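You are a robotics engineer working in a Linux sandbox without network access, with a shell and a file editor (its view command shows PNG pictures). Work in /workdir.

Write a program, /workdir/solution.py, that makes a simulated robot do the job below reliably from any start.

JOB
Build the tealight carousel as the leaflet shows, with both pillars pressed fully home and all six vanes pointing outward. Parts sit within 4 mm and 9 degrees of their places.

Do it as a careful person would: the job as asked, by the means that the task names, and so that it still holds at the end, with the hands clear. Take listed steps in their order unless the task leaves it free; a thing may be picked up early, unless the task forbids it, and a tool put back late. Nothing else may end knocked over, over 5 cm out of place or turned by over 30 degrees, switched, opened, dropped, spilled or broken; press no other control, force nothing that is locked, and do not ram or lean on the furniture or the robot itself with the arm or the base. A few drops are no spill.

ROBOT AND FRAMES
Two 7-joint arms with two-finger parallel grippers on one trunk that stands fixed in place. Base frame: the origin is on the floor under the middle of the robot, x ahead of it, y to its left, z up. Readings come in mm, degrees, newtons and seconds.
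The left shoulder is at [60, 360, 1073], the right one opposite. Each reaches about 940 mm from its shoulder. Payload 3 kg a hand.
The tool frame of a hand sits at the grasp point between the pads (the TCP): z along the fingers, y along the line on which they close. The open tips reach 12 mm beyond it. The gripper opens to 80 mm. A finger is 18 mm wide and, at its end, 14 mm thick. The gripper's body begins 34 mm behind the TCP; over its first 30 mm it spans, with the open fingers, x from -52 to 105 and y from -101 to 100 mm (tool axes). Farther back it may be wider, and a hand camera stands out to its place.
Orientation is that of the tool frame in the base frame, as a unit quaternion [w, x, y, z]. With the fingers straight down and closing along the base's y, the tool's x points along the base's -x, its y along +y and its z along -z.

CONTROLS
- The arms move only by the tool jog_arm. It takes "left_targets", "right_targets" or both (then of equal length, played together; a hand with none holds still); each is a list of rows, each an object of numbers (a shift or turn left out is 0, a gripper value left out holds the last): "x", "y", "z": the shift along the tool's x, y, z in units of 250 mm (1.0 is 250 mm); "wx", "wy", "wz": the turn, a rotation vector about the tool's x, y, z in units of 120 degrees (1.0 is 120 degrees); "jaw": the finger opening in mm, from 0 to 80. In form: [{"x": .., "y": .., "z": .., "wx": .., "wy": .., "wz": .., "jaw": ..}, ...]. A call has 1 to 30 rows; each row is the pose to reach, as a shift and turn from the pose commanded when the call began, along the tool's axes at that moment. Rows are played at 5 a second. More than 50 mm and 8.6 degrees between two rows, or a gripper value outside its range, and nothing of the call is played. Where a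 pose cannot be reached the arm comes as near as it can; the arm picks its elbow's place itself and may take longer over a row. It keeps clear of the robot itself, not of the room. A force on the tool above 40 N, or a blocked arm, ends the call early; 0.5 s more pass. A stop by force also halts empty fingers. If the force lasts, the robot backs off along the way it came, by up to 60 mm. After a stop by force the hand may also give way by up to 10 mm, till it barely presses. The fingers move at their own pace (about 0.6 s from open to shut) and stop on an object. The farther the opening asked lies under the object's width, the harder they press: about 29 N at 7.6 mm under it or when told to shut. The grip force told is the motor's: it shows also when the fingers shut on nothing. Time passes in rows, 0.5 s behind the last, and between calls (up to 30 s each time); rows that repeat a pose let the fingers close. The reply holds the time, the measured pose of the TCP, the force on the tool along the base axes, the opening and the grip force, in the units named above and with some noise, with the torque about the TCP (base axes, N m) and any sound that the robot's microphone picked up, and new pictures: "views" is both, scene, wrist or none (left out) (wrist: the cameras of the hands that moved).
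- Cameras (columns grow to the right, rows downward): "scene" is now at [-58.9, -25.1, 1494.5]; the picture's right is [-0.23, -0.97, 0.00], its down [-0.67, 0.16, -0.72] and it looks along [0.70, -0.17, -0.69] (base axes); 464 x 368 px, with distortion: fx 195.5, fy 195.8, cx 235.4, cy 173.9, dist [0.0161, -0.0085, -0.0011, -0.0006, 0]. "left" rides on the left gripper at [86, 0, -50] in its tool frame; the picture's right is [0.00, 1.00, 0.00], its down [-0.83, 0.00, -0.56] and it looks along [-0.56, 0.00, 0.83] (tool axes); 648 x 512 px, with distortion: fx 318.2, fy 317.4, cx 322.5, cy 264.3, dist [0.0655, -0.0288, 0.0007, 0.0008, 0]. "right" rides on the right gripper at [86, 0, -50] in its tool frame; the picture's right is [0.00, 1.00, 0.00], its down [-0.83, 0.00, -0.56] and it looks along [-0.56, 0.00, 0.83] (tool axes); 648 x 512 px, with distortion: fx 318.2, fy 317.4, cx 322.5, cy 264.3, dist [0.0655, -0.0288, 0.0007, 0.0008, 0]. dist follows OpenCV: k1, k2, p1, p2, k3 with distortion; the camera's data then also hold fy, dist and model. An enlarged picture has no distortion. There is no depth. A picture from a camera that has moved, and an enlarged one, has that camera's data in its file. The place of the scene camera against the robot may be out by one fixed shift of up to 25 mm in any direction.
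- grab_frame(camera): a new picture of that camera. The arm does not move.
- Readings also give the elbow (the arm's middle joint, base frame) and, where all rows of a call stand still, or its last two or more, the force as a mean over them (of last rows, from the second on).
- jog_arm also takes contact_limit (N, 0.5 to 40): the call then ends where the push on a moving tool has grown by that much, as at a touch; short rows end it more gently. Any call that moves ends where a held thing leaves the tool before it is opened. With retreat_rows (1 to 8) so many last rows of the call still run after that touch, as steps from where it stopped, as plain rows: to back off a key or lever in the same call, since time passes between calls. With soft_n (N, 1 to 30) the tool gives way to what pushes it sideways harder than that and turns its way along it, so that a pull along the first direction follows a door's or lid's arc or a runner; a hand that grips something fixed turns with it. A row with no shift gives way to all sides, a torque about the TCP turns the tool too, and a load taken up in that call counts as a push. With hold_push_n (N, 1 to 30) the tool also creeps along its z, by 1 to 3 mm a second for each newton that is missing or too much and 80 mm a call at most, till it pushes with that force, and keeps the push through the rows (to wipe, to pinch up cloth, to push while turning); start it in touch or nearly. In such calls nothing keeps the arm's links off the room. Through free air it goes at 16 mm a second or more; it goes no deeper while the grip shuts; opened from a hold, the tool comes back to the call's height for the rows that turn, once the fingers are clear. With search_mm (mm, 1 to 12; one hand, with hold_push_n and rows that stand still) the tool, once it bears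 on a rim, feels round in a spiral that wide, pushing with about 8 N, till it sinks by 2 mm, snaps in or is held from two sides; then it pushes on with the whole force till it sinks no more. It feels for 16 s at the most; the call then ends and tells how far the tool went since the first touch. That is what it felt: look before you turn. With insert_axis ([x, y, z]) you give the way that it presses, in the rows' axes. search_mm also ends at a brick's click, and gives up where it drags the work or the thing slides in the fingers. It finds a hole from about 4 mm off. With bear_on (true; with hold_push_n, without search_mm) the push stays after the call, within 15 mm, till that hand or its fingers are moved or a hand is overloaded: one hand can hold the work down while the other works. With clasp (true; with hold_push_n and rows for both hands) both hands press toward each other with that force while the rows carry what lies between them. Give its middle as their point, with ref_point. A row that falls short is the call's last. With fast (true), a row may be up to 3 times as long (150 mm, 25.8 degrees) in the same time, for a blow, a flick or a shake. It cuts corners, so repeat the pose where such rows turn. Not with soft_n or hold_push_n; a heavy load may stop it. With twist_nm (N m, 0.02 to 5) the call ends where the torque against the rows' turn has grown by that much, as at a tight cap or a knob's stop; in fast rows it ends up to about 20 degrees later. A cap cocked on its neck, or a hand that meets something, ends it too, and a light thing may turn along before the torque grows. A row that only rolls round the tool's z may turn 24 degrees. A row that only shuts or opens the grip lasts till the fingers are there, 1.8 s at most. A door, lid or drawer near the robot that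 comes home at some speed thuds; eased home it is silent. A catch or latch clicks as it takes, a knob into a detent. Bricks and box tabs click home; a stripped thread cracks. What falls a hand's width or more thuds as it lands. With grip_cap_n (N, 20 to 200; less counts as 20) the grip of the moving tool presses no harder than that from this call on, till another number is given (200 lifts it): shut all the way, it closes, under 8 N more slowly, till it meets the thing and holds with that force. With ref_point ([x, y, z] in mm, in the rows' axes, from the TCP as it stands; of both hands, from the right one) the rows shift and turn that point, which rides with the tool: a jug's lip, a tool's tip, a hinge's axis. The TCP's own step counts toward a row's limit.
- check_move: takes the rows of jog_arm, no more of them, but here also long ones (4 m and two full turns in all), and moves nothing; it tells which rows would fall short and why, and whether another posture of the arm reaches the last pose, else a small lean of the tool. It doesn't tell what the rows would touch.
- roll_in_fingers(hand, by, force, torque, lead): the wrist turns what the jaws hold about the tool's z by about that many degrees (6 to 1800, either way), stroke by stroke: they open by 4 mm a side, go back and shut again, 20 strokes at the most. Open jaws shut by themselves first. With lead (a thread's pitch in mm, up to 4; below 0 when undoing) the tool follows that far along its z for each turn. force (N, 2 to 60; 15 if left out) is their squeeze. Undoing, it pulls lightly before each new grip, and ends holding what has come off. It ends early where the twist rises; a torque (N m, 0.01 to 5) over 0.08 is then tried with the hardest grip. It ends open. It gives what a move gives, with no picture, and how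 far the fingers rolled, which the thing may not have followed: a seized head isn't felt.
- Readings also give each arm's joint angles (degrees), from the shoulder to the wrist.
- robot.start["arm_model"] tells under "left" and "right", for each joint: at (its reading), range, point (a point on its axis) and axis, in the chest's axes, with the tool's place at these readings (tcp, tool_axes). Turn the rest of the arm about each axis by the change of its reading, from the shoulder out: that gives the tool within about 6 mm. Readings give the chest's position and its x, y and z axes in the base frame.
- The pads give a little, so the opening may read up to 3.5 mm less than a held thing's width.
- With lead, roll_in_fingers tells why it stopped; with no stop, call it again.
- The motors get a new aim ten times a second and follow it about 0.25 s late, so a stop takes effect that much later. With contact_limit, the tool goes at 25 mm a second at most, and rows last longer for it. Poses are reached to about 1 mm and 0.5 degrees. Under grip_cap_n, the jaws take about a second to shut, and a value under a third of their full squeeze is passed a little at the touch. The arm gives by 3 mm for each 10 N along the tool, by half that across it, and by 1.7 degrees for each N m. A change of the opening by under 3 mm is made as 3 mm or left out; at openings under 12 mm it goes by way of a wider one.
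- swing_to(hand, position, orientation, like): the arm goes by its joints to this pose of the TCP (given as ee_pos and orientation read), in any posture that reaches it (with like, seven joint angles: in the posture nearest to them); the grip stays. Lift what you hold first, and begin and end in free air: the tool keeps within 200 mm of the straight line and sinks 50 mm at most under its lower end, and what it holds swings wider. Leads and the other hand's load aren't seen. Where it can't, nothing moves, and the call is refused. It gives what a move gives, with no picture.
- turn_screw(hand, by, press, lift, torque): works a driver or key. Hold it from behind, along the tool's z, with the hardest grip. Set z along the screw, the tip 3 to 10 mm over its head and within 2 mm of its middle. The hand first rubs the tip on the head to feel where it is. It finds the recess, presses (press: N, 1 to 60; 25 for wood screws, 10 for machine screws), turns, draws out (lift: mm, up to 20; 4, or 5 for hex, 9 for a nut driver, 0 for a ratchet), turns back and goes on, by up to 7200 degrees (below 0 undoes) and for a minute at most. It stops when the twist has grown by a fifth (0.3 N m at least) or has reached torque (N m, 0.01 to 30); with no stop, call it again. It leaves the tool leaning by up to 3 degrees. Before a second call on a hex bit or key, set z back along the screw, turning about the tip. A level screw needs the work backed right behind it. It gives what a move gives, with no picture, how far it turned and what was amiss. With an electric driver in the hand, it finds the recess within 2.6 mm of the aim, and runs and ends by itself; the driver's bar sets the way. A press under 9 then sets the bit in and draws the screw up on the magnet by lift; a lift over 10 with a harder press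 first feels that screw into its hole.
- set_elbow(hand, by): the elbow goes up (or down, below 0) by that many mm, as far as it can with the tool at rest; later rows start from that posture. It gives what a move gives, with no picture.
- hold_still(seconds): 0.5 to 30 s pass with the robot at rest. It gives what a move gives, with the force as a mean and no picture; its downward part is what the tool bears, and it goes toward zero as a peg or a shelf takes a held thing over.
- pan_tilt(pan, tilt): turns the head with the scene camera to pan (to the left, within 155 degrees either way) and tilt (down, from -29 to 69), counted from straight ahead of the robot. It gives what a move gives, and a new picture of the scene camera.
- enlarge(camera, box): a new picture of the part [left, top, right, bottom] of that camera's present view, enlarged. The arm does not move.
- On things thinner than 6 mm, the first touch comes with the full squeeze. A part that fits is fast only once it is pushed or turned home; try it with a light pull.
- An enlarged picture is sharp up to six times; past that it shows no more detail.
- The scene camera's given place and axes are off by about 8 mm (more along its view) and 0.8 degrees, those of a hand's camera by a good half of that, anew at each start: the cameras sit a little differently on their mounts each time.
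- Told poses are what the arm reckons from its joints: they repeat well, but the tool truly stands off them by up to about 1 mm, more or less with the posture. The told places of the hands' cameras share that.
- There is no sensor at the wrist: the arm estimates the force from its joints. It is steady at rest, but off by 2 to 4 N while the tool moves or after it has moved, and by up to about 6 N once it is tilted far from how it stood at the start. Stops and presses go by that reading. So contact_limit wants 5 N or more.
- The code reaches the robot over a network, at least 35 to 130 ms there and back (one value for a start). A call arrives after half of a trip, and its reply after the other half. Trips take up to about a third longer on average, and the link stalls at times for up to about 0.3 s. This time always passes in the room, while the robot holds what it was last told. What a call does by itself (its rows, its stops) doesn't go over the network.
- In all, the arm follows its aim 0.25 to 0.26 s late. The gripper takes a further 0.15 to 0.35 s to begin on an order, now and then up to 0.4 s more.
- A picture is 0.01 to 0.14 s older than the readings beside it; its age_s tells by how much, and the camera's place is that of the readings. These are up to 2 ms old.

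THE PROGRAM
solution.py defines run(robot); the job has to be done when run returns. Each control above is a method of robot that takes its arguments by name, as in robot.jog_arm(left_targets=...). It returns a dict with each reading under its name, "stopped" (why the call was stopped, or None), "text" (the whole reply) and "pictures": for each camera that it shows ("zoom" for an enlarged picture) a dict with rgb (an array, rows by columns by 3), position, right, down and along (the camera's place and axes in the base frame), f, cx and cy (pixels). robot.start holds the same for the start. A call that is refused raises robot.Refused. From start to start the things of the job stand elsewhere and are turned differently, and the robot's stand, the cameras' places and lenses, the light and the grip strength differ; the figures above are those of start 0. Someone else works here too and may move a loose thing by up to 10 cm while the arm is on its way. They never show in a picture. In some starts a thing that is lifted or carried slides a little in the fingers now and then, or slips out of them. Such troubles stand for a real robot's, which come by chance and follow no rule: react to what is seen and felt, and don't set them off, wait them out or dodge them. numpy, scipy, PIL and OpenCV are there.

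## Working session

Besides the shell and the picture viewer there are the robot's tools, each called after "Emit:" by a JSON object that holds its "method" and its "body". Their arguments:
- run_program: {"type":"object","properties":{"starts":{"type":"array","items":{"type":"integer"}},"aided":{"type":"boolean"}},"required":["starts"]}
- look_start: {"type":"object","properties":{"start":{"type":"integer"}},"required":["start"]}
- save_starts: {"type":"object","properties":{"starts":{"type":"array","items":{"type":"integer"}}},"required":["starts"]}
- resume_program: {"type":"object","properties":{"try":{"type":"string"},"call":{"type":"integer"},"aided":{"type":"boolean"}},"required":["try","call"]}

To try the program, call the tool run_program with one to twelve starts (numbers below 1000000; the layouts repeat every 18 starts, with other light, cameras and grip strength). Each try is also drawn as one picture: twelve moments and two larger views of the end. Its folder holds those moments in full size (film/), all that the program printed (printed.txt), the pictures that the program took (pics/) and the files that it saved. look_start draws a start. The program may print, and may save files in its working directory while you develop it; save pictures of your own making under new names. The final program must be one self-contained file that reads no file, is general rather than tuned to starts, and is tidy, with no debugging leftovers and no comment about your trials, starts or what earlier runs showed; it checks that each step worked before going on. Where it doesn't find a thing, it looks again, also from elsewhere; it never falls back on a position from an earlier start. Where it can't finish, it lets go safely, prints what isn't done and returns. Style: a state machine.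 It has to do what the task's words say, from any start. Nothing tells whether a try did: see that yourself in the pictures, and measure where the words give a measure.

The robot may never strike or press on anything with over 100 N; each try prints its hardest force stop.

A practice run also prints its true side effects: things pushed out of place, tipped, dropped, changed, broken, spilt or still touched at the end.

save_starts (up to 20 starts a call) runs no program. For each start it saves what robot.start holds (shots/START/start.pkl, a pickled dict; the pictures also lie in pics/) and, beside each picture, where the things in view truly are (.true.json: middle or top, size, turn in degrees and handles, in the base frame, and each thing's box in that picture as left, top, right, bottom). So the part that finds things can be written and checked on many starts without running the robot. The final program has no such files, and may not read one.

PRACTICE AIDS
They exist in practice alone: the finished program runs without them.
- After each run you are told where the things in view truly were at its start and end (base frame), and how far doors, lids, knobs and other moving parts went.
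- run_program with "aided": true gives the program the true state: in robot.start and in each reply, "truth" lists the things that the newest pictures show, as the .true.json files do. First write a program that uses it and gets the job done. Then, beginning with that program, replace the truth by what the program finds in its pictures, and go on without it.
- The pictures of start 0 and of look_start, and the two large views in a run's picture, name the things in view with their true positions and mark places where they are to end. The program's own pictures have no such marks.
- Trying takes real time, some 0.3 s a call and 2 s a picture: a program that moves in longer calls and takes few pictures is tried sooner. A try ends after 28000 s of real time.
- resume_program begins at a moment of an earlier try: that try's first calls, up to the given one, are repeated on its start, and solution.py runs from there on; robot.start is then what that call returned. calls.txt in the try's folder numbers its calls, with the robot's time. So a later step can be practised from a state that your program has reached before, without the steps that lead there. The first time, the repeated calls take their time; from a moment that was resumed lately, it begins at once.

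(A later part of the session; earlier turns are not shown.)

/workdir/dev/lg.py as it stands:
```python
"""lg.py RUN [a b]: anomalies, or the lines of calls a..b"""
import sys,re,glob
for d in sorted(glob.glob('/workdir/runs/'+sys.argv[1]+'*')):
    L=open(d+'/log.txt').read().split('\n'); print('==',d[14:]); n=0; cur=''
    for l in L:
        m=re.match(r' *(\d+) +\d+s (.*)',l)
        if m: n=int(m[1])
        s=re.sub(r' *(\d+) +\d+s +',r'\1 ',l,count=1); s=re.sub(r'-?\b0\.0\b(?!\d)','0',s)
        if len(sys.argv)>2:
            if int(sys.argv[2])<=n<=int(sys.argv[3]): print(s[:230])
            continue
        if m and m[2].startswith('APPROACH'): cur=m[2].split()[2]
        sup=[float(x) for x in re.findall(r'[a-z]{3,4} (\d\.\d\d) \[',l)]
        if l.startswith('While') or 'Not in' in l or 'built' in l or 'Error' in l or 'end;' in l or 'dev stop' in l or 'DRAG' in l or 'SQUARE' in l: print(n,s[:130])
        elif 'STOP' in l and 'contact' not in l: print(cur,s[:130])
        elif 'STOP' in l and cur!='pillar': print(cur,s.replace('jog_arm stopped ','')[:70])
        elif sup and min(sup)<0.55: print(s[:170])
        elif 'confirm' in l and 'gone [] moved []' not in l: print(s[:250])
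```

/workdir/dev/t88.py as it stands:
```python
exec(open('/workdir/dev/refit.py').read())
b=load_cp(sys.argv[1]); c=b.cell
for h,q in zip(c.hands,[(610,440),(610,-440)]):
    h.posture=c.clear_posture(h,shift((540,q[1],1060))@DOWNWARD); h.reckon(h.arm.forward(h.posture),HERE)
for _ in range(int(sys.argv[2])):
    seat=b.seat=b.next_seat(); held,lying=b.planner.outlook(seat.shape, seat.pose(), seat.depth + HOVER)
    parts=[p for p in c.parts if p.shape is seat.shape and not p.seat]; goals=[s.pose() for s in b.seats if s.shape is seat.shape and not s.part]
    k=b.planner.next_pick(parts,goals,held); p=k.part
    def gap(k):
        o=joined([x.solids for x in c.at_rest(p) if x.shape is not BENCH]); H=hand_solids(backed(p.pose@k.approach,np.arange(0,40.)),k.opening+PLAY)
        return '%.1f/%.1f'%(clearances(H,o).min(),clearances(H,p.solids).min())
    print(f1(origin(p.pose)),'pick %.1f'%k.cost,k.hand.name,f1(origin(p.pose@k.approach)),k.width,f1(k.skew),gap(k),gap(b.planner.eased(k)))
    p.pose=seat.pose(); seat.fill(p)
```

```bash
cd /workdir && sed -n 268,280p src/g_planner.py; ls runs/032_start37/*.pkl | tr '\n' ' '; time python3 dev/t88.py runs/032_start37/cp674.pkl 6
```

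```text
                index, variations = (np.repeat([entry[i] for entry in picks], 10, 0) for i in (1, 2))
                picks += rated(index, np.clip(variations + RANDOM.normal(size=variations.shape) * size * limits,
                                              -limits, limits), 300)
        return min((pick for pick, _, _ in picks), key=lambda pick: pick.cost, default=no_pick(part))

    def eased(self, pick):
        """The pick with the open fingers shifted aside within their play, away from what they have to pass."""
        cell, part = self.cell, pick.part
        asides = np.arange(-3, 3.1, 0.5) * (not cell.stands_in_hole(part))
        approaches = pick.approach @ shift(np.outer(asides, Y))
        others, costs = joined([body.solids for body in cell.at_rest(part)]), np.square(asides / 4)
        for by in range(0, 31, 5):
            hands = hand_solids(backed(part.pose @ approaches, by), pick.opening + PLAY)
runs/032_start37/cp031.pkl runs/032_start37/cp066.pkl runs/032_start37/cp1005.pkl runs/032_start37/cp102.pkl runs/032_start37/cp1035.pkl runs/032_start37/cp1067.pkl runs/032_start37/cp1099.pkl runs/032_start37/cp1132.pkl runs/032_start37/cp1167.pkl runs/032_start37/cp136.pkl runs/032_start37/cp187.pkl runs/032_start37/cp231.pkl runs/032_start37/cp275.pkl runs/032_start37/cp297.pkl runs/032_start37/cp333.pkl runs/032_start37/cp349.pkl runs/032_start37/cp384.pkl runs/032_start37/cp423.pkl runs/032_start37/cp438.pkl runs/032_start37/cp471.pkl runs/032_start37/cp483.pkl runs/032_start37/cp524.pkl runs/032_start37/cp557.pkl runs/032_start37/cp593.pkl runs/032_start37/cp625.pkl runs/032_start37/cp674.pkl runs/032_start37/cp712.pkl runs/032_start37/cp748.pkl runs/032_start37/cp795.pkl runs/032_start37/cp829.pkl runs/032_start37/cp873.pkl runs/032_start37/cp902.pkl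 runs/032_start37/cp933.pkl runs/032_start37/cp969.pkl runs/032_start37/legs.pkl runs/032_start37/m001.pkl runs/032_start37/m002.pkl runs/032_start37/m003.pkl runs/032_start37/m004.pkl runs/032_start37/m005.pkl runs/032_start37/m006.pkl runs/032_start37/m007.pkl runs/032_start37/m008.pkl runs/032_start37/m009.pkl runs/032_start37/m010.pkl runs/032_start37/m011.pkl runs/032_start37/m012.pkl runs/032_start37/m013.pkl runs/032_start37/m014.pkl runs/032_start37/m015.pkl runs/032_start37/m016.pkl runs/032_start37/m017.pkl runs/032_start37/m018.pkl runs/032_start37/m019.pkl runs/032_start37/m020.pkl runs/032_start37/m021.pkl runs/032_start37/m022.pkl runs/032_start37/m023.pkl runs/032_start37/m024.pkl runs/032_start37/m025.pkl runs/032_start37/m026.pkl runs/032_start37/m027.pkl runs/032_start37/m028.pkl runs/032_start37/m029.pkl runs/032_start37/m030.pkl runs/032_start37/m031.pkl runs/032_start37/m032.pkl runs/032_start37/m033.pkl runs/032_start37/m034.pkl runs/032_start37/m035.pkl runs/032_start37/m036.pkl runs/032_start37/m037.pkl runs/032_start37/m038.pkl runs/032_start37/m039.pkl runs/032_start37/m040.pkl runs/032_start37/m041.pkl runs/032_start37/m042.pkl runs/032_start37/m043.pkl runs/032_start37/m044.pkl runs/032_start37/m045.pkl runs/032_start37/m046.pkl runs/032_start37/m047.pkl runs/032_start37/m048.pkl runs/032_start37/m049.pkl runs/032_start37/m050.pkl runs/032_start37/m051.pkl runs/032_start37/m052.pkl runs/032_start37/m053.pkl runs/032_start37/m054.pkl runs/032_start37/m055.pkl runs/032_start37/m056.pkl runs/032_start37/m057.pkl runs/032_start37/m058.pkl runs/032_start37/m059.pkl runs/032_start37/m060.pkl runs/032_start37/m061.pkl runs/032_start37/m062.pkl runs/032_start37/m063.pkl runs/032_start37/m064.pkl runs/032_start37/m065.pkl runs/032_start37/m066.pkl runs/032_start37/m067.pkl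 runs/032_start37/m068.pkl runs/032_start37/m069.pkl runs/032_start37/m070.pkl runs/032_start37/m071.pkl runs/032_start37/m072.pkl runs/032_start37/m073.pkl runs/032_start37/m074.pkl runs/032_start37/m075.pkl runs/032_start37/m076.pkl runs/032_start37/m077.pkl runs/032_start37/m078.pkl runs/032_start37/m079.pkl runs/032_start37/m080.pkl runs/032_start37/m081.pkl runs/032_start37/m082.pkl runs/032_start37/m083.pkl runs/032_start37/m084.pkl runs/032_start37/m085.pkl runs/032_start37/m086.pkl runs/032_start37/m087.pkl runs/032_start37/m088.pkl runs/032_start37/m089.pkl runs/032_start37/m090.pkl runs/032_start37/m091.pkl runs/032_start37/m092.pkl runs/032_start37/m093.pkl runs/032_start37/m094.pkl runs/032_start37/m095.pkl runs/032_start37/m096.pkl runs/032_start37/m097.pkl runs/032_start37/m098.pkl runs/032_start37/m099.pkl runs/032_start37/m100.pkl runs/032_start37/m101.pkl runs/032_start37/m102.pkl runs/032_start37/m103.pkl runs/032_start37/m104.pkl runs/032_start37/m105.pkl runs/032_start37/m106.pkl runs/032_start37/m107.pkl runs/032_start37/m108.pkl runs/032_start37/m109.pkl runs/032_start37/m110.pkl runs/032_start37/m111.pkl runs/032_start37/sv031.pkl runs/032_start37/sv1005.pkl runs/032_start37/sv1035.pkl runs/032_start37/sv1067.pkl runs/032_start37/sv1099.pkl runs/032_start37/sv1132.pkl runs/032_start37/sv1167.pkl runs/032_start37/sv187.pkl runs/032_start37/sv674.pkl runs/032_start37/sv795.pkl runs/032_start37/sv873.pkl runs/032_start37/sv969.pkl runs/032_start37/swings.pkl [777.3 -410.1 764.4] pick 1.1 right [777.1 -424.5 777.5] 6.5 [0.0 0.0 0.0] 2.4/5.8 2.4/5.8
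[829.2 -410.2 764.4] pick 2.1 right [829.1 -423.7 777.9] 6.5 [0.2 0.0 0.0] 2.4/5.9 2.4/5.9
[926.4 -430.5 752.3] pick 4.9 right [917.9 -420.2 763.7] 6.5 [2.2 0.0 27.4] 1.7/5.9 2.5/4.7
[725.2 -410.2 764.4] pick 1.5 right [725.1 -423.6 777.8] 6.5 [0.9 0.0 0.0] 2.2/5.9 2.2/5.9
[583.2 -411.2 751.9] pick 3.2 right [583.7 -427.1 762.6] 6.5 [18.6 0.0 7.5] 2.4/4.3 2.4/4.3
[673.0 -410.1 764.6] pick 0.9 right [672.8 -424.5 777.6] 6.5 [0.0 0.0 0.0] 2.4/5.8 2.4/5.8
real	0m14.072s
user	0m14.051s
sys	0m0.197s
```

```bash
cd /workdir && python3 dev/lg.py 032_start37 560 800 2>&1 | cut -c1-220 | head -120
```

```text
== 032_start37
563 m073 fini 0.81 [-0.6 0.7 -0.1 1.0 0.7 -0.7] drift 
568 m074 fini 0.92 [-0.2 0 -0.2 0 0.4 0] drift 
568 INSERT right cost 0.2 opening 16.9
572 sag right tool [1.5 -0.7 0.7 0.2 0.3 0] there [1.3 -0.6 0.7]
574 LEG left 9 apart 28 [22.2 52.1 3.6 69.6 87.1 52.3 -16.9] [22.9 50.6 10.8 61.6 55.3 42.8 -52.1] off [8.7 -0.1 -15.7 -0.9 13.5 5.4 -3.4] [0.1 0.8 -0.7 -0.4 0.1 -0.2]
577 sag left tool [0.3 -1.0 1.1 0.2 0.4 0.2] there [-0.2 -0.5 0.3]
579 m075 pill 0.92 [0.1 0 -0.1 0 0 0] | fini 0.93 [0.3 0 -0.1 -0.1 -0.8 0] misfit [1.6 37.6 1.3] drift [-0.2 0.3 -0.1]
583 m076 pill 0.90 [0 0 0 0 0 0] | fini 0.96 [0 0 0 -0.1 -0.1 0] misfit [0.9 16.2 0.3] drift [-0.3 0.4 0.1]
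587 m077 pill 0.92 [0.1 0 0 0 0 0] | fini 0.95 [0 0 0 -0.1 0 0] misfit [0.5 16.2 0.4] drift [-0.1 0.3 0]
588 slide right off [0.1 0.1 1.4 0 0.2 0.2] F [-0.4 -0.9 1.1] [0.3 0.3 3.7]
593 m078 pill 0.92 [0.1 -0.2 0 0.1 -0.3 0] | fini 0.98 [-0.6 -0.4 0.7 0.9 -0.4 -0.7] misfit [0.2 0.7 0.8] drift [-0.4 0.9 0.4]
593 APPROACH right hub cost 0.3 at [678.4 43.4 770.4] tilt 1 w 16.0 skew [0 0 0] part tilt 1
598 LEG right 11 apart 10 [0 41.3 7.7 59.7 -5.9 79.3 -81.0] [30.3 51.0 3.7 77.9 -3.5 50.7 -44.4] off [-2.6 0.2 3.4 0.2 -4.0 -0.3 2.1] [1.3 -1.5 -1.7 -0.2 -0.4 -0.1]
600 m079 hub 0.92 [-0.4 -0.1 0 -0.3 0.3 -0.1] drift 
605 m080 hub 0.91 [0.4 0 0 0 0.1 -0.2] drift 
605 INSERT right cost 0.1 opening 14.8
607 LEG right 9 apart 8 [27.7 44.8 8.6 77.8 -6.9 57.7 -41.3] [8.4 46.7 0.9 57.3 -0.7 75.9 -63.4] off [-2.1 1.0 4.0 -1.6 -3.2 0.9 0.8] [2.4 0.5 0.2 -0.2 0 0.5]
609 sag right tool [1.4 -0.4 1.2 0 0.2 -0.2] there [1.2 -0.4 1.2]
613 sag left tool [-1.0 -1.2 0.4 0.1 0.2 0.2] there [-0.9 -0.4 -0.4]
615 m081 turn 0.87 [0 0.1 0 -0.1 -0.1 0.2] | hub 0.96 [0 0 0 0 0 0] misfit [4.3 42.2 0.4] drift [0.4 0.2 0.3]
616 slide right off [-0.1 -0.3 0.8 0.4 0.5 -0.3] F [0.3 -0.1 -1.3] [0.7 0.5 0.9]
619 m082 turn 0.88 [0 0.1 0 0 0 0.3] | hub 0.96 [0 0 0 0.1 0 0] misfit [0.3 20.4 0.4] drift [0.5 0.2 0.4]
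620 slide right off [0.4 0.1 2.0 0.3 -0.2 0.2] F [0.8 0.3 0.8] [0.7 0.7 5.4]
625 m083 turn 0.86 [0.1 0 0 -0.3 0 0.3] | hub 0.90 [0.2 -0.2 1.1 -0.2 0.2 0.1] misfit [1.1 1.1 0.2] drift [0.4 0.4 0.3]
625 APPROACH right vane cost 10.7 at [926.4 -438.7 764.3] tilt 35 w 6.5 skew [8.5 0 -48.4] part tilt 28
634 m084 vane 0.95 [-1.0 -0.3 0 -0.3 -0.9 0.2] drift 
634 SQUARE_UP 
635 slide right off [-0.8 1.0 0.4 0.4 0.2 0.3] F [-0.8 1.3 3.4] [-0.1 0 1.9]
638 slide right off [-2.1 0.3 -5.2 -0.5 0.6 0.5] F [1.6 1.2 1.8] [1.2 0.8 1.1]
638 SURVEY 
643 LEG right 12 apart 26 [-11.7 44.8 7.7 84.7 -15.8 14.9 -146.9] [2.2 25.1 4.4 99.8 -7.2 37.2 -55.7] off [12.5 -0.1 -13.8 0.5 9.5 -0.5 -6.0] [-0.8 -0.2 -0.2 0 -0.1 0.1]
655 LEG left 12 apart 39 [13.4 29.6 13.9 83.0 -10.8 60.9 -64.8] [15.9 29.4 3.6 84.5 -7.2 51.8 -161.0] off [-15.9 2.1 20.5 -0.4 -13.2 1.8 7.2] [-0.3 -0.8 0 -0.1 0.1 0.1]
666 LEG right 9 apart 28 [-2.8 34.4 -9.7 74.2 5.7 72.1 -3.2] [-0.5 28.6 -1.6 81.6 0.8 69.9 66.6] off [12.0 0.7 -15.4 0.3 7.6 0 -4.2] [-0.6 -0.4 0.1 -0.4 -0.2 0]
671 LEG right 9 apart 33 [-1.7 29.6 9.3 80.5 -5.0 70.2 2.9] [10.3 30.0 1.9 79.4 -1.0 70.7 -59.3] off [-13.7 1.5 18.3 -0.4 -10.1 0.9 5.1] [0 -0.2 0 -0.1 0.2 0.2]
674 confirm: gone [] moved []
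674 search vane colour 0.80 edges 0.94 doubt 0.00 [926.4 -430.5 752.3] tilt 29
674 parts 20 seated 14 top 739.3 [795.9 -24.0 739.3]
674 APPROACH right vane cost 1.4 at [829.1 -424.5 777.5] tilt 4 w 6.5 skew [0 0 0] part tilt 4
679 m085 vane 0.91 [-0.9 0.1 0.1 -0.3 0.1 0.1] drift 
684 m086 vane 0.92 [0.3 0 -0.8 0 0.2 0] drift 
684 INSERT right cost 1.0 opening 6.1
686 LEG right 12 apart 25 [-9.0 55.6 4.9 64.4 -0.9 60.5 -95.9] [-0.6 51.1 -0.6 59.6 -0.3 67.4 -4.3] off [7.0 0.9 -12.0 -0.3 10.0 0.6 -4.3] [-0.1 -0.1 -2.4 -0.1 0.3 0.3]
693 sag right tool [0.6 0.9 0.4 -0.1 0.1 -0.1] there [0.5 0.9 0.5]
695 LEG left 13 apart 30 [28.5 14.9 -10.1 101.2 13.4 58.7 -42.8] [35.4 30.7 -3.7 95.1 -71.2 55.3 -47.8] off [12.9 1.0 -16.1 0.9 7.5 -5.3 -2.1] [-0.7 0.6 0.2 0.1 0 0.1]
697 LEG left 12 apart 36 [35.4 30.7 -3.8 95.1 -71.2 55.5 -47.9] [43.3 45.4 0.4 89.4 -148.7 52.1 -52.8] off [10.8 1.1 -13.4 -1.0 4.1 -3.7 6.0] [-0.4 -0.7 0.2 -0.3 0.1 -0.2]
700 sag left tool [-0.9 -0.6 -0.1 0 0.1 0.1] there [-0.8 -0.4 -0.4]
702 m087 hub 0.84 [0.1 0.3 0.4 -0.2 0 -0.2] | vane 0.96 [0.1 0 -0.1 0.1 0 0] misfit [0.5 38.3 0.4] drift [0.4 0.4 0.4]
706 m088 hub 0.86 [0.2 -0.1 0 0 -0.1 0.1] | vane 0.96 [0 0 -0.1 0.2 0 0] misfit [0.5 17.1 0.6] drift [0.3 0.3 0.3]
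707 slide right off [-0.3 0.3 0.2 -0.2 0.1 -0.5] F [0.6 0.2 1.2] [1.2 0.6 -0.2]
712 m089 hub 0.89 [-0.3 0.7 -0.3 -2.1 -0.1 -0.3] | vane 0.95 [0.2 1.2 -0.6 -1.0 -0.2 0.1] misfit [0.2 0.5 2.6] drift [0.2 0.3 0.1]
712 APPROACH right vane cost 1.8 at [777.1 -422.8 777.4] tilt 12 w 6.5 skew [0 0 0] part tilt 3
721 m090 vane 0.95 [-0.6 0.1 0 -0.5 0.1 0.2] drift 
726 m091 vane 0.94 [0.8 0 -0.1 -0.1 -0.1 -0.1] drift 
726 INSERT right cost 0.6 opening 6.3
728 LEG right 8 apart 36 [-1.1 41.9 2.4 78.8 -6.9 51.9 38.0] [3.2 35.1 0.3 72.9 4.4 56.8 -22.9] off [-13.0 1.3 18.6 -0.3 -13.3 0.7 6.5] [-0.1 0.3 0.4 -0.1 0.2 0]
732 sag right tool [0.1 -0.7 0.3 0.3 -0.1 0.1] there [0.1 -0.5 0.2]
736 sag left tool [-0.1 -0.3 0.9 0.1 0.1 0] there [-0.4 -0.2 0.6]
738 m092 hub 0.90 [-0.3 -0.1 0.1 0.1 -0.2 0.3] | vane 0.93 [-0.4 -0.1 0.5 0 -0.2 0] misfit [1.7 38.1 0.5] drift [-0.3 -0.4 -0.2]
742 m093 hub 0.92 [0.1 0 0 0 0 0] | vane 0.95 [-0.2 0 0.2 -0.1 0 0.1] misfit [0.4 17.2 0.5] drift [-0.2 -0.3 0]
743 slide right off [0.2 1.0 0.2 0 0.2 0.5] F [1.1 -0.8 2.5] [1.2 0.9 3.8]
748 m094 hub 0.93 [0.1 0.5 0 -0.1 2.0 1.3] | vane 0.96 [0.5 0.3 -0.2 0.6 1.0 0.6] misfit [0.4 0.5 2.5] drift [0 -0.2 -0.2]
748 APPROACH right vane cost 4.9 at [917.9 -420.1 763.6] tilt 31 w 6.5 skew [2.0 0 -26.7] part tilt 29
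752 LEG right 7 apart 29 [-1.4 44.4 6.2 74.1 -11.8 39.5 -69.9] [-3.0 51.0 -0.1 77.4 -12.3 21.4 -119.7] off [-7.4 0.7 9.5 -0.6 -14.8 1.2 8.5] [0.4 0.3 -0.1 -0.1 -0.4 0]
756 m095 vane 0.95 [-0.9 -0.1 -0.1 -0.2 -0.6 0.2] drift 
757 STOP jog_arm stopped in row 9 (right hand): the force on the tool passed its limit at 40 N (the readings are from after the
757 slide right off [-10.9 2.4 19.6 0.2 0.3 0.1] F [-1.1 0 1.7] [-1.3 1.2 2.6]
While in state 'grasp': the right hand was held up: stopped in row 9 (right hand): the force on the tool passed its limit at 40 N (the readings are from after the stop); the commanded pose is now the measured one.
757 RECOVER 
759 SURVEY 
782 LEG right 4 apart 27 [16.3 5.5 -18.3 115.3 2.2 59.3 11.7] [-5.6 29.6 -1.3 81.4 0.7 69.0 -10.5] off [11.4 0.8 -14.9 -0.2 7.7 0.6 -4.2] [-0.3 -0.4 1.5 -0.2 0.1 0.1]
792 LEG right 9 apart 26 [3.5 30.1 5.8 79.5 -2.9 71.0 -17.7] [10.6 29.1 2.0 80.8 -1.0 70.1 -80.9] off [-11.3 0.6 14.7 0.4 -7.5 -0.1 4.0] [-0.2 0.7 0.6 0.2 -0.3 0.1]
795 confirm: gone [] moved []
795 parts 20 seated 16 top 739.3 [795.9 -24.0 739.3]
795 APPROACH right vane cost 1.1 at [725.0 -424.6 777.3] tilt 4 w 6.5 skew [0 0 0] part tilt 4
799 m096 vane 0.92 [-0.5 -0.1 0.3 -0.4 0.3 -0.2] drift 
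```

```bash
cd /workdir && cat build.py && python3 build.py cp=runs/032_start37/cp625.pkl most=4 && wc -l solution.py && sed -n 1,400p dev/hook.py | head -150
```

```text
"""build.py [final] [cp=path] [stop=expr] [extra.py]"""
import glob,sys,base64
t='\n\n'.join(open(f).read() for f in sorted(glob.glob('/workdir/src/*.py')))
if 'final' not in sys.argv:
    t+='\n\n'+open('/workdir/dev/hook.py').read()
    for a in sys.argv[1:]:
        if a.startswith('cp='): t+='\nDEV.resume=%r\n'%base64.b64encode(open(a[3:],'rb').read())
        elif a.startswith('stop='): t+='\nDEV.stop=lambda b: %s\n'%a[5:]
        elif a.startswith('most='): t+='\nDEV.most=%s\n'%a[5:]
        else: t+='\n'+open(a).read()
open('/workdir/solution.py','w').write(t); compile(t,'solution.py','exec')
print(t.count('\n'),'lines')
2758 lines
2758 solution.py
# ---- dev hook: log, overlays, checkpoints ----
import pickle, time, os, base64
np.set_printoptions(precision=1, suppress=True, linewidth=220)
class DEV: most = 0; calls = 0; n = 0; t = 0; b = None; stop = None; resume = None; pics = True; t0 = time.time(); cpu = 0
def f1(v): return '[' + ' '.join('%.1f' % x for x in np.ravel(v)) + ']'
_print = print
def log(*a):
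    with open('log.txt', 'a') as f: _print('%3d %4.0fs' % (DEV.calls, DEV.t), *a, file=f)
def print(*a):
    _print(DEV.calls, *a)
    with open('log.txt', 'a') as f: _print(*a, file=f)
class Proxy:
    def __init__(s, r): s._r = r; s.start = r.start; s.Refused = r.Refused
    def __getattr__(s, name):
        def f(**k):
            try: rep = getattr(s._r, name)(**k)
            except s.Refused as e:
                log('   REFUSED', name, str(e)[:120], {a: np.round(b, 2).tolist() for a, b in k.items() if a in ('position', 'orientation', 'like')}, [(h.name, f1(h.posture)) for h in DEV.b.cell.hands]); raise
            DEV.calls += 1; dt = rep.get('t', DEV.t) - DEV.t; DEV.t = rep.get('t', DEV.t)
            if name == 'swing_to':
                c = DEV.b.cell; h = getattr(c, k['hand']); got = np.array(rep[k['hand'] + '_joint angles'])
                if np.abs(got - k['like']).max() > 4: log('   POSTURE', h.name, 'off', f1(got - k['like']))
                with open('swings.pkl', 'ab') as f_: pickle.dump(dict(call=DEV.calls, hand=h.name, a=h.posture, like=np.array(k['like']), b=got, dt=time.process_time() - DEV.cpu, t=dt, stopped=rep['stopped'], sound=rep['text'][-400:],
                    hands=[(x.posture, x.opening, x.load and x.load.shape.name, x.load and x.grip) for x in c.hands], parts=[(p.shape.name, p.pose) for p in c.at_rest()]), f_)
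            DEV.cpu = time.process_time()
            for l in rep['text'].split('\n'):
                if 'leant' in l or 'fell short' in l or 'falls short' in l or 'short of' in l: log('   TEXT', name, l[:160])
            snd = [l for l in rep['text'].split('\n') if 'sound' in l.lower() or 'heard' in l.lower() or 'microphone' in l.lower()]
            if snd: log('   SOUND', name, snd[0][:100])
            if rep.get('stopped'): log('   STOP', name, rep['stopped'][:110].replace('the force on the tool changed by as much as was asked', 'contact').split(';')[0])
            DEV.last = rep
            return rep
        return f
_fit = fit
def fit(loose, views, scene, reaches=(3.0, 1.2, 0.6), drift=None, mounts=False):
    before = {b: b.pose for b in loose}; piv = {b: b.pivot for b in loose}
    out = _fit(loose, views, scene, reaches, drift, mounts)
    if drift and DEV.b and not isinstance(reaches, tuple):
        DEV.n += 1; s = DEV.b.seat; txt = []
        for b in loose:
            txt.append('%s %.2f %s' % (b.shape.name[:4], out[0][b], f1(step_between(HERE, inverse(piv[b]) @ b.pose @ inverse(before[b]) @ piv[b]))))
            if s and b.shape is s.shape and length(origin(b.pose) - origin(s.pose())) < 120: txt[-1] += ' misfit ' + f1(s.misfit(b.pose))
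        log('   m%03d' % DEV.n, ' | '.join(txt), 'drift', f1(step_between(views[-1].pose, views[-1].fitted)[:3]) if len(views) > 1 else '')
        ims = []
        for v in views:
            keep, v.pose = v.pose, v.fitted; im = np.clip(v.rgb[..., ::-1] * 1.2, 0, 255).astype('u1').copy()
            for b in loose:
                pts = outline(b, v, scene, 300)[0]
                if len(pts):
                    for x, y in v.project(carry(b.pose, pts))[0]: cv2.circle(im, (int(x * 16), int(y * 16)), 9, (255, 255, 0), -1, cv2.LINE_AA, 4)
            v.pose = keep; im = im[::-1, ::-1].copy(); cv2.putText(im, 'm%d %s' % (DEV.n, v.hand), (4, 18), 0, 0.6, (0, 255, 255), 1); ims.append(cv2.resize(im, (648, 512)))
        cv2.imwrite('m%03d.jpg' % DEV.n, np.hstack(ims), [1, 88])
        if DEV.pics:
            pickle.dump(dict(loose=[(b.shape.name, before[b], b.grip, loose[b], b.pose) for b in loose], scene=[(b.shape.name, b.pose) for b in scene if b not in loose], reaches=reaches, drift=drift,
                views=[dict(jpg=cv2.imencode('.webp', v.rgb.astype('u1'), [cv2.IMWRITE_WEBP_QUALITY, 97])[1], f=v.focal, cx=v.middle[0], cy=v.middle[1], pose=v.pose, hand=v.hand, cast=v.cast) for v in views],
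                hands=[(h.name, h.tool, h.opening) for h in DEV.b.cell.hands]), open('m%03d.pkl' % DEV.n, 'wb'))
    return out
_read = Hand.read
def read(self, reply): _read(self, reply); self.force = np.array(reply[self.name + '_ft_force'])
Hand.read = read
_slide = Cell.slide
def slide(self, hand, goal, stride=20.0, **g):
    f0 = hand.force; r = _slide(self, hand, goal, stride, **g); e = step_between(goal, hand.tool)
    if r or length(e) > 1.0 or length(hand.force - f0) > 5 or stride <= 2: log('   slide', hand.name, 'off', f1(e), 'F', f1(f0), f1(hand.force))
    return r
Cell.slide = slide
_follow = Cell.follow
def follow(self, hand, way):
    for leg in way:
        a = hand.posture; _jog = self.jog
        def jog(h, tools, **k):
            t = DEV.t; r = _jog(h, tools, **k); d = h.arm.apart(h.posture, leg[-1]); e = step_between(tools[-1], h.tool)
            if length(step_between(tools[-1], h.arm.forward(leg[-1]))) > 0.01: log('   CUT', h.name, len(tools), 'of', len(leg)); return r
            with open('legs.pkl', 'ab') as f_: pickle.dump(dict(call=DEV.calls, hand=h.name, a=a, like=leg[-1], b=h.posture, rows=len(leg), t=DEV.t - t, e=e, d=d), f_)
            if d > 25 or length(e) > 2.5: log('   LEG', h.name, len(leg), 'apart %.0f' % d, f1(a), f1(leg[-1]), 'off', f1(h.posture - leg[-1]), f1(e))
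            return r
        self.jog = jog
        try: _follow(self, hand, [leg])
        finally: del self.jog
Cell.follow = follow
def snapshot(b):
    c = b.cell
    return dict(start=DEV.start, hands=[(h.mount_error, h.cast) for h in c.hands], anchor=c.fixtures[0].pose, parts=[(p.shape.name, p.pose) for p in c.parts],
                seats=[(c.parts.index(s.part) if s.part else None, s.pressed) for s in b.seats], calls=DEV.calls, n=DEV.n)
def pack(v): return dict(jpg=cv2.imencode('.webp', v.rgb.astype('u1'), [cv2.IMWRITE_WEBP_QUALITY, 97])[1], f=v.focal, cx=v.middle[0], cy=v.middle[1], pose=v.pose, hand=v.hand, cast=v.cast,
                        blockers=[(b.shape.name, b.pose, [(l.corners) for l in b.shape.lumps]) for b in v.blockers])
_confirm = Stock.confirm
def confirm(self, views):
    pickle.dump(dict(cp=snapshot(DEV.b), views=[pack(v) for v in views], held=[i for i, p in enumerate(self.cell.parts) if p.grip is not None]), open('sv%03d.pkl' % DEV.calls, 'wb'))
    before = {p: p.pose for p in self.cell.parts}; _confirm(self, views)
    if before: log('   confirm: gone', [(p.shape.name, f1(origin(q))) for p, q in before.items() if p not in self.cell.parts], 'moved', [(p.shape.name, f1(step_between(before[p], p.pose))) for p in self.cell.parts if length(origin(p.pose) - origin(before[p])) > 2])
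Stock.confirm = confirm
_register = Stock.register
def register(self, hand, *parts):
    _register(self, hand, *parts); s = DEV.b.seat; at = parts[0].centre if parts else origin(s.pose()) if s else origin(hand.tool)
    log('   sag', hand.name, 'tool', f1(step_between(hand.told, hand.tool)), 'there', f1(carry(hand.sag, at)[0] - at))
Stock.register = register
_mend = Stock.mend_sag
def mend_sag(self, hands, *a):
    t = origin(hands[0].tool); _mend(self, hands, *a); d = origin(hands[0].tool) - t
    if length(d) > 0.1: log('   mend', hands[0].name, f1(d))
Stock.mend_sag = mend_sag
_aside = Stock.mend_sag_from_aside
def aside(self, hands, *a):
    t = origin(hands[0].tool); _aside(self, hands, *a); d = origin(hands[0].tool) - t
    if length(d) > 0.8: log('   mend aside', hands[0].name, f1(d))
Stock.mend_sag_from_aside = aside
_eased = Planner.eased
def eased(self, pick):
    p = _eased(self, pick); y = (inverse(pick.approach) @ p.approach)[1, 3]
    if abs(y) > 0.7: log('   eased %.1f' % y)
    return p
Planner.eased = eased
_search = search
def search(shape, *a, **k):
    f = _search(shape, *a, **k)
    if f.score < 1.1 or DEV.b.stock.surveys > 1: log('   search', shape.name, 'colour %.2f edges %.2f doubt %.2f' % f[1:], f1(origin(f.pose)), 'tilt %.0f' % angle(f.pose[:3, 2], Z))
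    return f
def wrap(name):
    f = getattr(Builder, name)
    def g(self):
        c = self.cell; DEV.b = self; extra = ''
        if name == 'choose' and not any(h.load for h in c.hands):
            pickle.dump(snapshot(self), open('cp%03d.pkl' % DEV.calls, 'wb'))
            if DEV.stop and DEV.stop(self): log('dev stop'); return None
        if name == 'recover' and self.mishaps > DEV.most: log('dev stop: mishaps'); return None
        p = self.plan
        if name == 'approach':
            tool = p.part.pose @ p.approach
            extra = '%s %s cost %.1f at %s tilt %.0f w %.1f skew %s part tilt %.0f' % (p.hand.name, p.part.shape.name, p.cost, f1(origin(tool)), angle(tool[:3, 2], -Z), p.width, f1(rotvec(inverse(p.grip) @ p.approach)), angle(p.part.pose[:3, 2], Z))
        if name == 'drag': extra = '%s %s cost %.1f at %s pull %s' % (p.touch.hand.name, p.touch.part.shape.name, p.cost, f1(origin(p.touch.part.pose @ p.touch.approach)), f1(p.pull))
        if name in ('insert', 'put_down', 'hand_over'): extra = '%s cost %.1f opening %.1f' % (self.hand.name, p.cost, self.hand.opening)
        if name not in ('choose', 'single_out', 'route', 'grasp', 'release'): log(name.upper(), extra)
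        try: r = f(self)
        except Mishap: raise
        except Exception:
            import traceback; log('EXC', traceback.format_exc()); raise
        if name == 'survey': log('   parts', len(c.parts), 'seated', sum(s.part is not None for s in self.seats), 'top %.1f' % c.top, f1(origin(c.fixtures[0].pose)))
        if name == 'finish':
            for q in c.parts: log('  ', q.shape.name, f1(q.centre), 'tilt %.1f yaw %.1f' % (angle(q.pose[:3, 2], Z), heading(q.pose))) if not q.seat or q.shape in (BASE, TURNTABLE, HUB) else 0
        return r
    g.__name__ = name; setattr(Builder, name, g)
for _n in 'survey choose single_out drag square_up approach grasp route put_down hand_over insert release press spin recover finish'.split(): wrap(_n)
def run(robot):
    robot = Proxy(robot); cp = DEV.resume and pickle.loads(base64.b64decode(DEV.resume))
    if cp: robot.start = cp['start']
    DEV.start = {k: v for k, v in robot.start.items() if k not in ('pictures', 'text')}
    DEV.start['pictures'] = {k: dict(p, rgb=np.zeros(p['rgb'].shape[:2] + (0,), 'u1')) for k, p in robot.start['pictures'].items()}
    b = Builder(robot)
    if cp:
```

Emit:
{"method": "resume_program", "body": {"try": "032_start37", "call": 625}}

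```text
start 37: the program ran to its end; ended at 1579 s after 349 calls; force stops 0; side effects: none; picture: runs/033_start37/film.png
truly, at the start (base frame, mm): carousel base middle [816.0, -241.0, 755.0], turned -92.0 degrees; scented tealight middle [605.0, -87.0, 748.0], turned -11.0 degrees; scented tealight middle [594.0, 126.0, 748.0], turned 168.0 degrees; scented tealight middle [895.0, -98.0, 748.0], turned -179.0 degrees; scented tealight middle [656.0, -326.0, 748.0], turned -99.0 degrees; finial middle [676.0, -194.0, 753.0], turned 128.0 degrees; fir tree middle [715.0, -101.0, 772.0], turned -178.0 degrees; finial middle [728.0, -371.0, 753.0], turned -12.0 degrees; fir tree middle [787.0, 105.0, 772.0], turned 104.0 degrees; turntable middle [851.0, 61.0, 833.0], turned 45.0 degrees; cross beam middle [590.0, -228.0, 745.0], turned -96.0 degrees; rotor hub middle [678.0, 43.0, 760.0], turned 94.0 degrees; vane middle [572.0, -453.0, 746.0], turned -104.0 degrees; vane middle [672.0, -453.0, 764.0], turned -90.0 degrees; vane middle [724.0, -453.0, 764.0], turned -90.0 degrees; vane middle [776.0, -453.0, 764.0], turned -90.0 degrees
truly, at the end (base frame, mm): carousel base middle [816.0, -241.0, 755.0], turned -92.0 degrees; scented tealight middle [753.0, -279.0, 772.0], turned -4.0 degrees; scented tealight middle [756.0, -199.0, 772.0], turned 144.0 degrees; scented tealight middle [874.0, -284.0, 772.0], turned 113.0 degrees; scented tealight middle [879.0, -204.0, 772.0], turned 7.0 degrees; finial middle [819.0, -169.0, 915.0], turned 121.0 degrees; fir tree middle [846.0, -242.0, 802.0], turned -80.0 degrees; finial middle [813.0, -313.0, 915.0], turned 3.0 degrees; fir tree middle [786.0, -241.0, 802.0], turned 173.0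 degrees; turntable middle [816.0, -241.0, 849.0], turned -91.0 degrees; cross beam middle [816.0, -241.0, 897.0], turned -92.0 degrees; rotor hub middle [816.0, -242.0, 958.0], turned 87.0 degrees; vane middle [813.0, -307.0, 954.0], turned -93.0 degrees; vane middle [758.0, -272.0, 954.0], turned -153.0 degrees; vane middle [761.0, -206.0, 954.0], turned 147.0 degrees; vane middle [871.0, -277.0, 954.0], turned -33.0 degrees
974 The carousel is built.
974 end; real 888 s, cpu 97 s, mishaps 0
```

```bash
cd /workdir && grep -n "APPROACH" runs/032_start39/log.txt | cut -c1-110 | head -20; ls runs/032_start39/cp*.pkl | tr '\n' ' '
```

```text
6: 31   48s APPROACH right tealight cost 2.2 at [862.3 -109.8 760.5] tilt 19 w 38.0 skew [-0.4 0.0 0.0] part t
21: 68  133s APPROACH right tealight cost 1.4 at [600.3 -119.8 760.0] tilt 20 w 38.0 skew [0.0 -0.0 0.0] part 
34:104  188s APPROACH right tealight cost 0.5 at [720.5 -114.0 760.2] tilt 1 w 38.0 skew [0.0 0.0 0.0] part ti
45:136  236s APPROACH right tealight cost 1.2 at [673.9 -203.9 760.5] tilt 10 w 38.0 skew [-0.0 -0.0 -0.0] par
59:168  284s APPROACH right turntable cost 2.0 at [839.3 105.0 911.1] tilt 42 w 5.6 skew [-0.8 0.0 0.0] part t
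73:205  343s APPROACH right tree cost 1.8 at [738.0 94.0 781.8] tilt 15 w 21.0 skew [-2.4 -0.0 0.0] part tilt 
88:257  433s APPROACH right tree cost 1.6 at [665.5 81.1 781.3] tilt 20 w 21.0 skew [-0.0 0.0 0.0] part tilt 0
95:279  474s APPROACH right tree cost 1.4 at [677.4 -134.2 780.5] tilt 20 w 21.0 skew [-0.0 -0.0 -0.0] part ti
105:308  518s APPROACH right pillar cost 0.2 at [750.1 -25.3 891.2] tilt 0 w 19.0 skew [0.0 0.0 -0.0] part til
127:359  596s APPROACH right pillar cost 0.1 at [690.1 -25.3 891.2] tilt 0 w 19.0 skew [0.0 0.0 0.0] part tilt
147:401  668s APPROACH right beam cost 0.7 at [606.7 -211.0 754.9] tilt 2 w 21.6 skew [0.0 0.0 0.0] part tilt 
255:631 1070s APPROACH right beam cost 0.6 at [634.0 -146.1 754.9] tilt 0 w 21.6 skew [0.0 0.0 0.0] part tilt 
273:675 1138s APPROACH right finial cost 0.7 at [682.7 -260.3 755.3] tilt 2 w 18.0 skew [0.0 0.0 0.0] part til
284:708 1190s APPROACH right finial cost 0.7 at [620.0 -378.6 755.9] tilt 1 w 18.0 skew [0.0 0.0 0.0] part til
301:754 1266s APPROACH right hub cost 0.2 at [617.0 -21.4 770.5] tilt 1 w 16.0 skew [0.0 0.0 -0.0] part tilt 1
314:784 1319s APPROACH right vane cost 10.1 at [703.3 -550.8 755.4] tilt 17 w 12.8 skew [9.7 0.0 11.0] part ti
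337:851 1442s APPROACH right vane cost 9.3 at [619.8 -535.3 755.7] tilt 5 w 12.8 skew [-6.7 0.0 -2.5] part til
355:919 1553s APPROACH right vane cost 1.0 at [827.8 -427.0 778.4] tilt 4 w 6.5 skew [0.0 0.0 0.0] part tilt 4
369:959 1614s APPROACH right vane cost 12.4 at [893.3 -532.7 755.8] tilt 29 w 12.8 skew [6.7 -0.0 -23.9] part 
395:1033 1775s APPROACH right vane cost 1.0 at [776.0 -426.5 778.2] tilt 3 w 6.5 skew [0.0 0.0 0.0] part tilt 
runs/032_start39/cp031.pkl runs/032_start39/cp068.pkl runs/032_start39/cp1033.pkl runs/032_start39/cp104.pkl runs/032_start39/cp1069.pkl runs/032_start39/cp1100.pkl runs/032_start39/cp1131.pkl runs/032_start39/cp1143.pkl runs/032_start39/cp1173.pkl runs/032_start39/cp136.pkl runs/032_start39/cp168.pkl runs/032_start39/cp205.pkl runs/032_start39/cp243.pkl runs/032_start39/cp257.pkl runs/032_start39/cp279.pkl runs/032_start39/cp308.pkl runs/032_start39/cp345.pkl runs/032_start39/cp359.pkl runs/032_start39/cp390.pkl runs/032_start39/cp401.pkl runs/032_start39/cp631.pkl runs/032_start39/cp675.pkl runs/032_start39/cp708.pkl runs/032_start39/cp740.pkl runs/032_start39/cp754.pkl runs/032_start39/cp784.pkl runs/032_start39/cp851.pkl runs/032_start39/cp919.pkl runs/032_start39/cp959.pkl 
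```

```bash
cd /workdir && python3 build.py cp=runs/032_start39/cp401.pkl most=1 'stop=any(s.shape is BEAM and s.part for s in b.seats)'
```

```text
2760 lines
```

Emit:
{"method": "resume_program", "body": {"try": "032_start39", "call": 401}}

```text
start 39: the program ran to its end; ended at 754 s after 47 calls; force stops 0; side effects: none; picture: runs/034_start39/film.png
truly, at the start (base frame, mm): carousel base middle [818.0, -257.0, 755.0], turned -86.0 degrees; scented tealight middle [598.0, -118.0, 748.0], turned -86.0 degrees; scented tealight middle [720.0, -113.0, 748.0], turned 5.0 degrees; scented tealight middle [864.0, -107.0, 748.0], turned -105.0 degrees; scented tealight middle [674.0, -202.0, 748.0], turned -94.0 degrees; finial middle [620.0, -377.0, 753.0], turned -106.0 degrees; fir tree middle [740.0, 95.0, 772.0], turned 40.0 degrees; finial middle [683.0, -258.0, 753.0], turned 0.0 degrees; fir tree middle [667.0, 81.0, 772.0], turned -179.0 degrees; turntable middle [843.0, 65.0, 833.0], turned 92.0 degrees; cross beam middle [603.0, -247.0, 745.0], turned -96.0 degrees; rotor hub middle [617.0, -20.0, 760.0], turned -118.0 degrees; vane middle [621.0, -560.0, 750.0], turned -79.0 degrees; vane middle [727.0, -563.0, 750.0], turned -20.0 degrees; vane middle [724.0, -453.0, 764.0], turned -90.0 degrees; vane middle [776.0, -453.0, 764.0], turned -90.0 degrees
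truly, at the end (base frame, mm): carousel base middle [818.0, -257.0, 755.0], turned -86.0 degrees; scented tealight middle [877.0, -213.0, 772.0], turned 152.0 degrees; scented tealight middle [760.0, -301.0, 772.0], turned -15.0 degrees; scented tealight middle [755.0, -221.0, 772.0], turned -57.0 degrees; scented tealight middle [882.0, -293.0, 772.0], turned 175.0 degrees; finial middle [620.0, -377.0, 753.0], turned -106.0 degrees; fir tree middle [849.0, -256.0, 802.0], turned 162.0 degrees; finial middle [683.0, -258.0, 753.0], turned 0.0 degrees; fir tree middle [751.0, -263.0, 776.0], turned 72.0 degrees; turntable middle [819.0, -257.0, 849.0], turned -87.0 degrees; cross beam middle [820.0, -257.0, 897.0], turned -87.0 degrees; rotor hub middle [617.0, -20.0, 760.0], turned -118.0 degrees; vane middle [621.0, -560.0, 750.0], turned -79.0 degrees; vane middle [727.0, -563.0, 750.0], turned -20.0 degrees; vane middle [724.0, -453.0, 764.0], turned -90.0 degrees; vane middle [776.0, -453.0, 764.0], turned -90.0 degrees
448 end; real 344 s, cpu 21 s, mishaps 0
```

```bash
cd /workdir && cut -c1-230 runs/034_start39/log.txt; ls runs/034_start39 runs/034_start39/film; python3 dev/lg.py 032_start39 200 310 | cut -c1-200
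```

```text
402  676s APPROACH right beam cost 0.7 at [606.7 -211.0 754.9] tilt 2 w 21.6 skew [0.0 0.0 0.0] part tilt 2
409  689s    m056 beam 0.95 [-0.5 0.5 -0.2 0.1 0.1 -0.0] drift 
412  697s    slide right off [0.9 -0.5 0.2 -0.0 0.0 0.0] F [-0.3 0.9 0.3] [-0.9 1.1 -1.0]
414  698s    m057 beam 0.88 [-0.1 -0.0 -0.0 -0.0 -0.0 -0.2] drift 
414  698s INSERT right cost 0.1 opening 21.6
416  701s    LEG right 3 apart 26 [1.1 22.5 14.5 105.0 -9.0 53.4 -68.7] [7.5 34.2 1.1 80.8 -0.7 64.9 -85.2] off [-9.7 0.9 12.9 -0.1 -7.7 0.3 4.0] [-0.1 1.4 -0.7 0.4 0.0 0.1]
419  703s    sag right tool [-0.7 -3.2 0.8 0.4 -0.3 0.6] there [-0.2 -1.8 1.0]
420  703s    m058 turn 0.93 [-0.5 0.6 0.0 0.2 0.2 -0.6] | pill 0.90 [0.1 0.1 0.0 -0.1 -0.1 0.0] | pill 0.89 [-0.0 0.0 -0.0 -0.0 -0.1 0.0] drift 
426  717s    sag left tool [-0.4 -0.3 0.6 0.1 -0.2 0.0] there [-0.2 -0.2 1.0]
428  717s    m059 turn 0.92 [-0.0 0.0 0.0 -0.0 -0.1 0.1] | pill 0.88 [0.3 -0.2 0.1 0.1 0.1 -0.0] | pill 0.94 [-0.2 -0.1 -0.0 -0.0 -0.0 0.0] | beam 0.88 [-0.7 -0.0 0.3 -0.2 0.1 0.0] misfit [0.6 85.5 0.3] drift [0.1 -0.3 -0.2]
432  726s    m060 turn 0.92 [-0.0 0.0 0.0 -0.0 -0.1 0.0] | pill 0.88 [0.2 0.0 0.1 -0.0 0.0 -0.0] | pill 0.94 [-0.0 0.1 -0.0 -0.0 -0.0 0.0] | beam 0.86 [0.1 -0.0 -0.0 -0.2 0.1 0.0] misfit [1.6 65.2 0.4] drift [0.1 -0.2 -0.2]
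436  730s    m061 turn 0.92 [0.0 0.0 0.0 -0.0 -0.0 0.0] | pill 0.88 [0.1 0.0 0.1 -0.0 0.0 -0.0] | pill 0.94 [0.1 0.1 0.0 0.0 -0.0 0.0] | beam 0.86 [0.0 -0.0 0.0 -0.2 0.1 0.0] misfit [0.7 65.1 0.6] drift [0.1 -0.1 -0.1]
437  734s    slide right off [0.0 0.4 0.2 -0.4 0.0 -0.3] F [-0.2 2.1 0.4] [-0.4 1.9 0.8]
438  738s    slide right off [0.2 -0.6 -0.2 0.2 -0.0 0.3] F [-0.4 1.9 0.8] [-0.6 2.4 0.6]
442  740s    m062 turn 0.89 [-0.2 0.2 0.1 -0.4 0.1 0.1] | pill 0.89 [0.0 0.0 0.0 -0.0 0.0 -0.0] | pill 0.94 [0.1 0.2 0.0 0.0 -0.0 -0.0] | beam 0.88 [-0.0 -0.0 -0.0 -0.2 0.0 0.1] misfit [0.5 27.0 0.5] drift [0.6 -0.1 -0.3]
443  748s    slide right off [0.1 0.1 1.6 0.2 -0.0 0.2] F [-0.9 2.0 0.3] [-1.1 1.8 4.1]
448  753s    m063 turn 0.92 [0.0 0.6 0.0 0.3 0.1 0.1] | pill 0.91 [-0.2 0.1 0.1 -0.0 -0.1 0.0] | pill 0.94 [0.2 0.3 -0.0 -0.0 -0.0 -0.0] | beam 0.87 [-0.0 0.0 0.5 0.2 -0.3 0.1] misfit [0.4 0.5 0.5] drift [0.8 0.1 -0.5]
448  753s dev stop
end; real 344 s, cpu 21 s, mishaps 0
runs/034_start39:
calls.txt
cp402.pkl
cp448.pkl
film
film.png
legs.pkl
log.txt
m056.jpg
m056.pkl
m057.jpg
m057.pkl
m058.jpg
m058.pkl
m059.jpg
m059.pkl
m060.jpg
m060.pkl
m061.jpg
m061.pkl
m062.jpg
m062.pkl
m063.jpg
m063.pkl
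pics
printed.txt
solution.py
swings.pkl

runs/034_start39/film:
00_0s.png
01_25s.png
02_80s.png
03_116s.png
04_145s.png
05_183s.png
06_230s.png
07_291s.png
08_364s.png
09_504s.png
10_627s.png
11_754s.png
== 032_start39
200 slide right off [-0.4 0.3 1.3 0.2 0 -0.1] F [-0.7 2.7 0.7] [-1.2 3.4 3.5]
205 m027 base 0.83 [0 0.2 0 0 0 -0.1] | turn 0.92 [0.6 -0.4 0 -0.2 -0.1 -1.1] misfit [0.3 0 0] drift [0.1 -0.3 0.2]
205 APPROACH right tree cost 1.8 at [738.0 94.0 781.8] tilt 15 w 21.0 skew [-2.4 0 0] part tilt 1
216 m028 tree 0.90 [-0.1 0.4 0.1 0.5 -1.0 0.4] drift 
221 m029 tree 0.76 [0.1 0.2 -0.5 1.6 1.0 0.1] drift 
221 INSERT right cost 0.7 opening 19.8
224 LEG right 5 apart 26 [17.7 30.4 -8.0 84.8 -10.7 58.5 -119.9] [9.6 45.9 0.5 86.5 -19.8 42.2 -111.7] off [7.5 0.3 -9.2 0.2 9.6 -1.2 -5.0] [0.4 0.2 0.3 0.1 0 -0.2]
227 sag right tool [0.9 0 0.5 -0.1 0.2 0.1] there [0.6 -0.1 0.5]
231 sag left tool [0.3 3.7 -3.3 -0.9 0.1 0] there [0.1 0.6 -0.3]
233 m030 turn 0.96 [-0.1 -0.2 0.2 -0.3 -0.1 0.1] | tree 0.78 [-0.5 0.1 0.9 0 -0.6 0] misfit [0.1 30.4 1.0] drift [-0.1 -0.3 0]
237 m031 turn 0.93 [0.2 0.1 0.1 -0.2 -0.1 0.1] | tree 0.82 [0.1 0.1 -0.1 0.2 -0.1 0] misfit [0.3 10.2 0.4] drift [-0.1 -0.2 0]
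238 slide right off [0.2 0.3 0.7 0 0.5 0.2] F [-0.8 1.8 -0.2] [-2.2 1.3 2.7]
243 m032 turn 0.92 [0.3 -0.1 0 0.2 -1.1 -0.4] | tree 0.85 [0.4 -0.2 0 0 -2.2 0.2] misfit [0.4 0.6 0.6] drift [0 -0.5 0]
243 SPIN 
249 sag right tool [1.0 -0.9 1.8 0.1 0.1 0.1] there [0.5 -0.3 1.7]
250 m033 turn 0.96 [0.2 0.6 0.1 0.3 -0.1 -0.3] drift 
257 m034 turn 0.94 [0.9 -2.0 0.2 0.2 1.5 0.5] drift 
257 APPROACH right tree cost 1.6 at [665.5 81.1 781.3] tilt 20 w 21.0 skew [0 0 0] part tilt 0
266 m035 tree 0.93 [-0.3 0.4 0.1 -0.2 -0.1 -0.4] drift 
271 m036 tree 0.84 [-0.3 0.1 -0.4 0.3 0.3 0.1] drift 
271 PUT_DOWN right cost 6.3 opening 19.8
276 m037 tree 0.82 [-0.1 0 0 0.1 0.2 0] drift 
277 STOP jog_arm stopped in row 12 (right hand): contact
277 slide right off [0.5 0.1 3.1 -0.2 0.1 0.1] F [-0.8 1.4 0.2] [-0.3 1.0 1.8]
279 APPROACH right tree cost 1.4 at [677.4 -134.2 780.5] tilt 20 w 21.0 skew [0 0 0] part tilt 0
283 m038 tree 0.79 [0.3 0.6 0.2 -0.5 0.2 0] drift 
288 m039 tree 0.81 [-0.1 0.1 -0.3 0 1.0 0] drift 
288 INSERT right cost 0.9 opening 19.9
292 sag right tool [0.6 -0.2 0.7 -0.1 0.2 0.1] there [0.3 -0.3 0.7]
296 sag left tool [2.1 0.3 1.0 0.2 0.3 -0.2] there [0.3 1.1 0.2]
298 m040 turn 0.94 [-0.8 0.8 0.2 -0.2 0.1 -0.4] | tree 0.76 [0.3 0.1 0 0.1 -0.7 0] misfit [2.0 31.1 1.1] drift [-0.3 0 -0.1]
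302 m041 turn 0.87 [-0.3 0 0.1 0 0 0] | tree 0.74 [-0.1 0.1 0.2 0.1 -0.3 0] misfit [0.3 10.2 0.3] drift [-0.4 -0.1 0]
303 slide right off [0.2 0.5 1.0 -0.2 0.3 0] F [-1.7 3.1 -0.8] [-2.4 2.7 1.9]
308 m042 turn 0.93 [0.1 0.3 0 0.1 0 -0.3] | tree 0.82 [0.2 -0.1 0.6 -0.1 -0.1 0.1] misfit [0.3 0.7 0.4] drift [-0.4 0.1 -0.1]
308 APPROACH right pillar cost 0.2 at [750.1 -25.3 891.2] tilt 0 w 19.0 skew [0 0 0] part tilt 0
310 LEG left 10 apart 14 [13.4 60.6 24.6 50.3 17.1 54.3 -104.9] [1.9 23.7 11.1 92.8 8.0 56.5 -54.6] off [7.1 0 -8.3 -0.2 4.5 0.2 -3.0] [1.0 -1.0 -2.4 -0.4 -0.2 -0.5]
```

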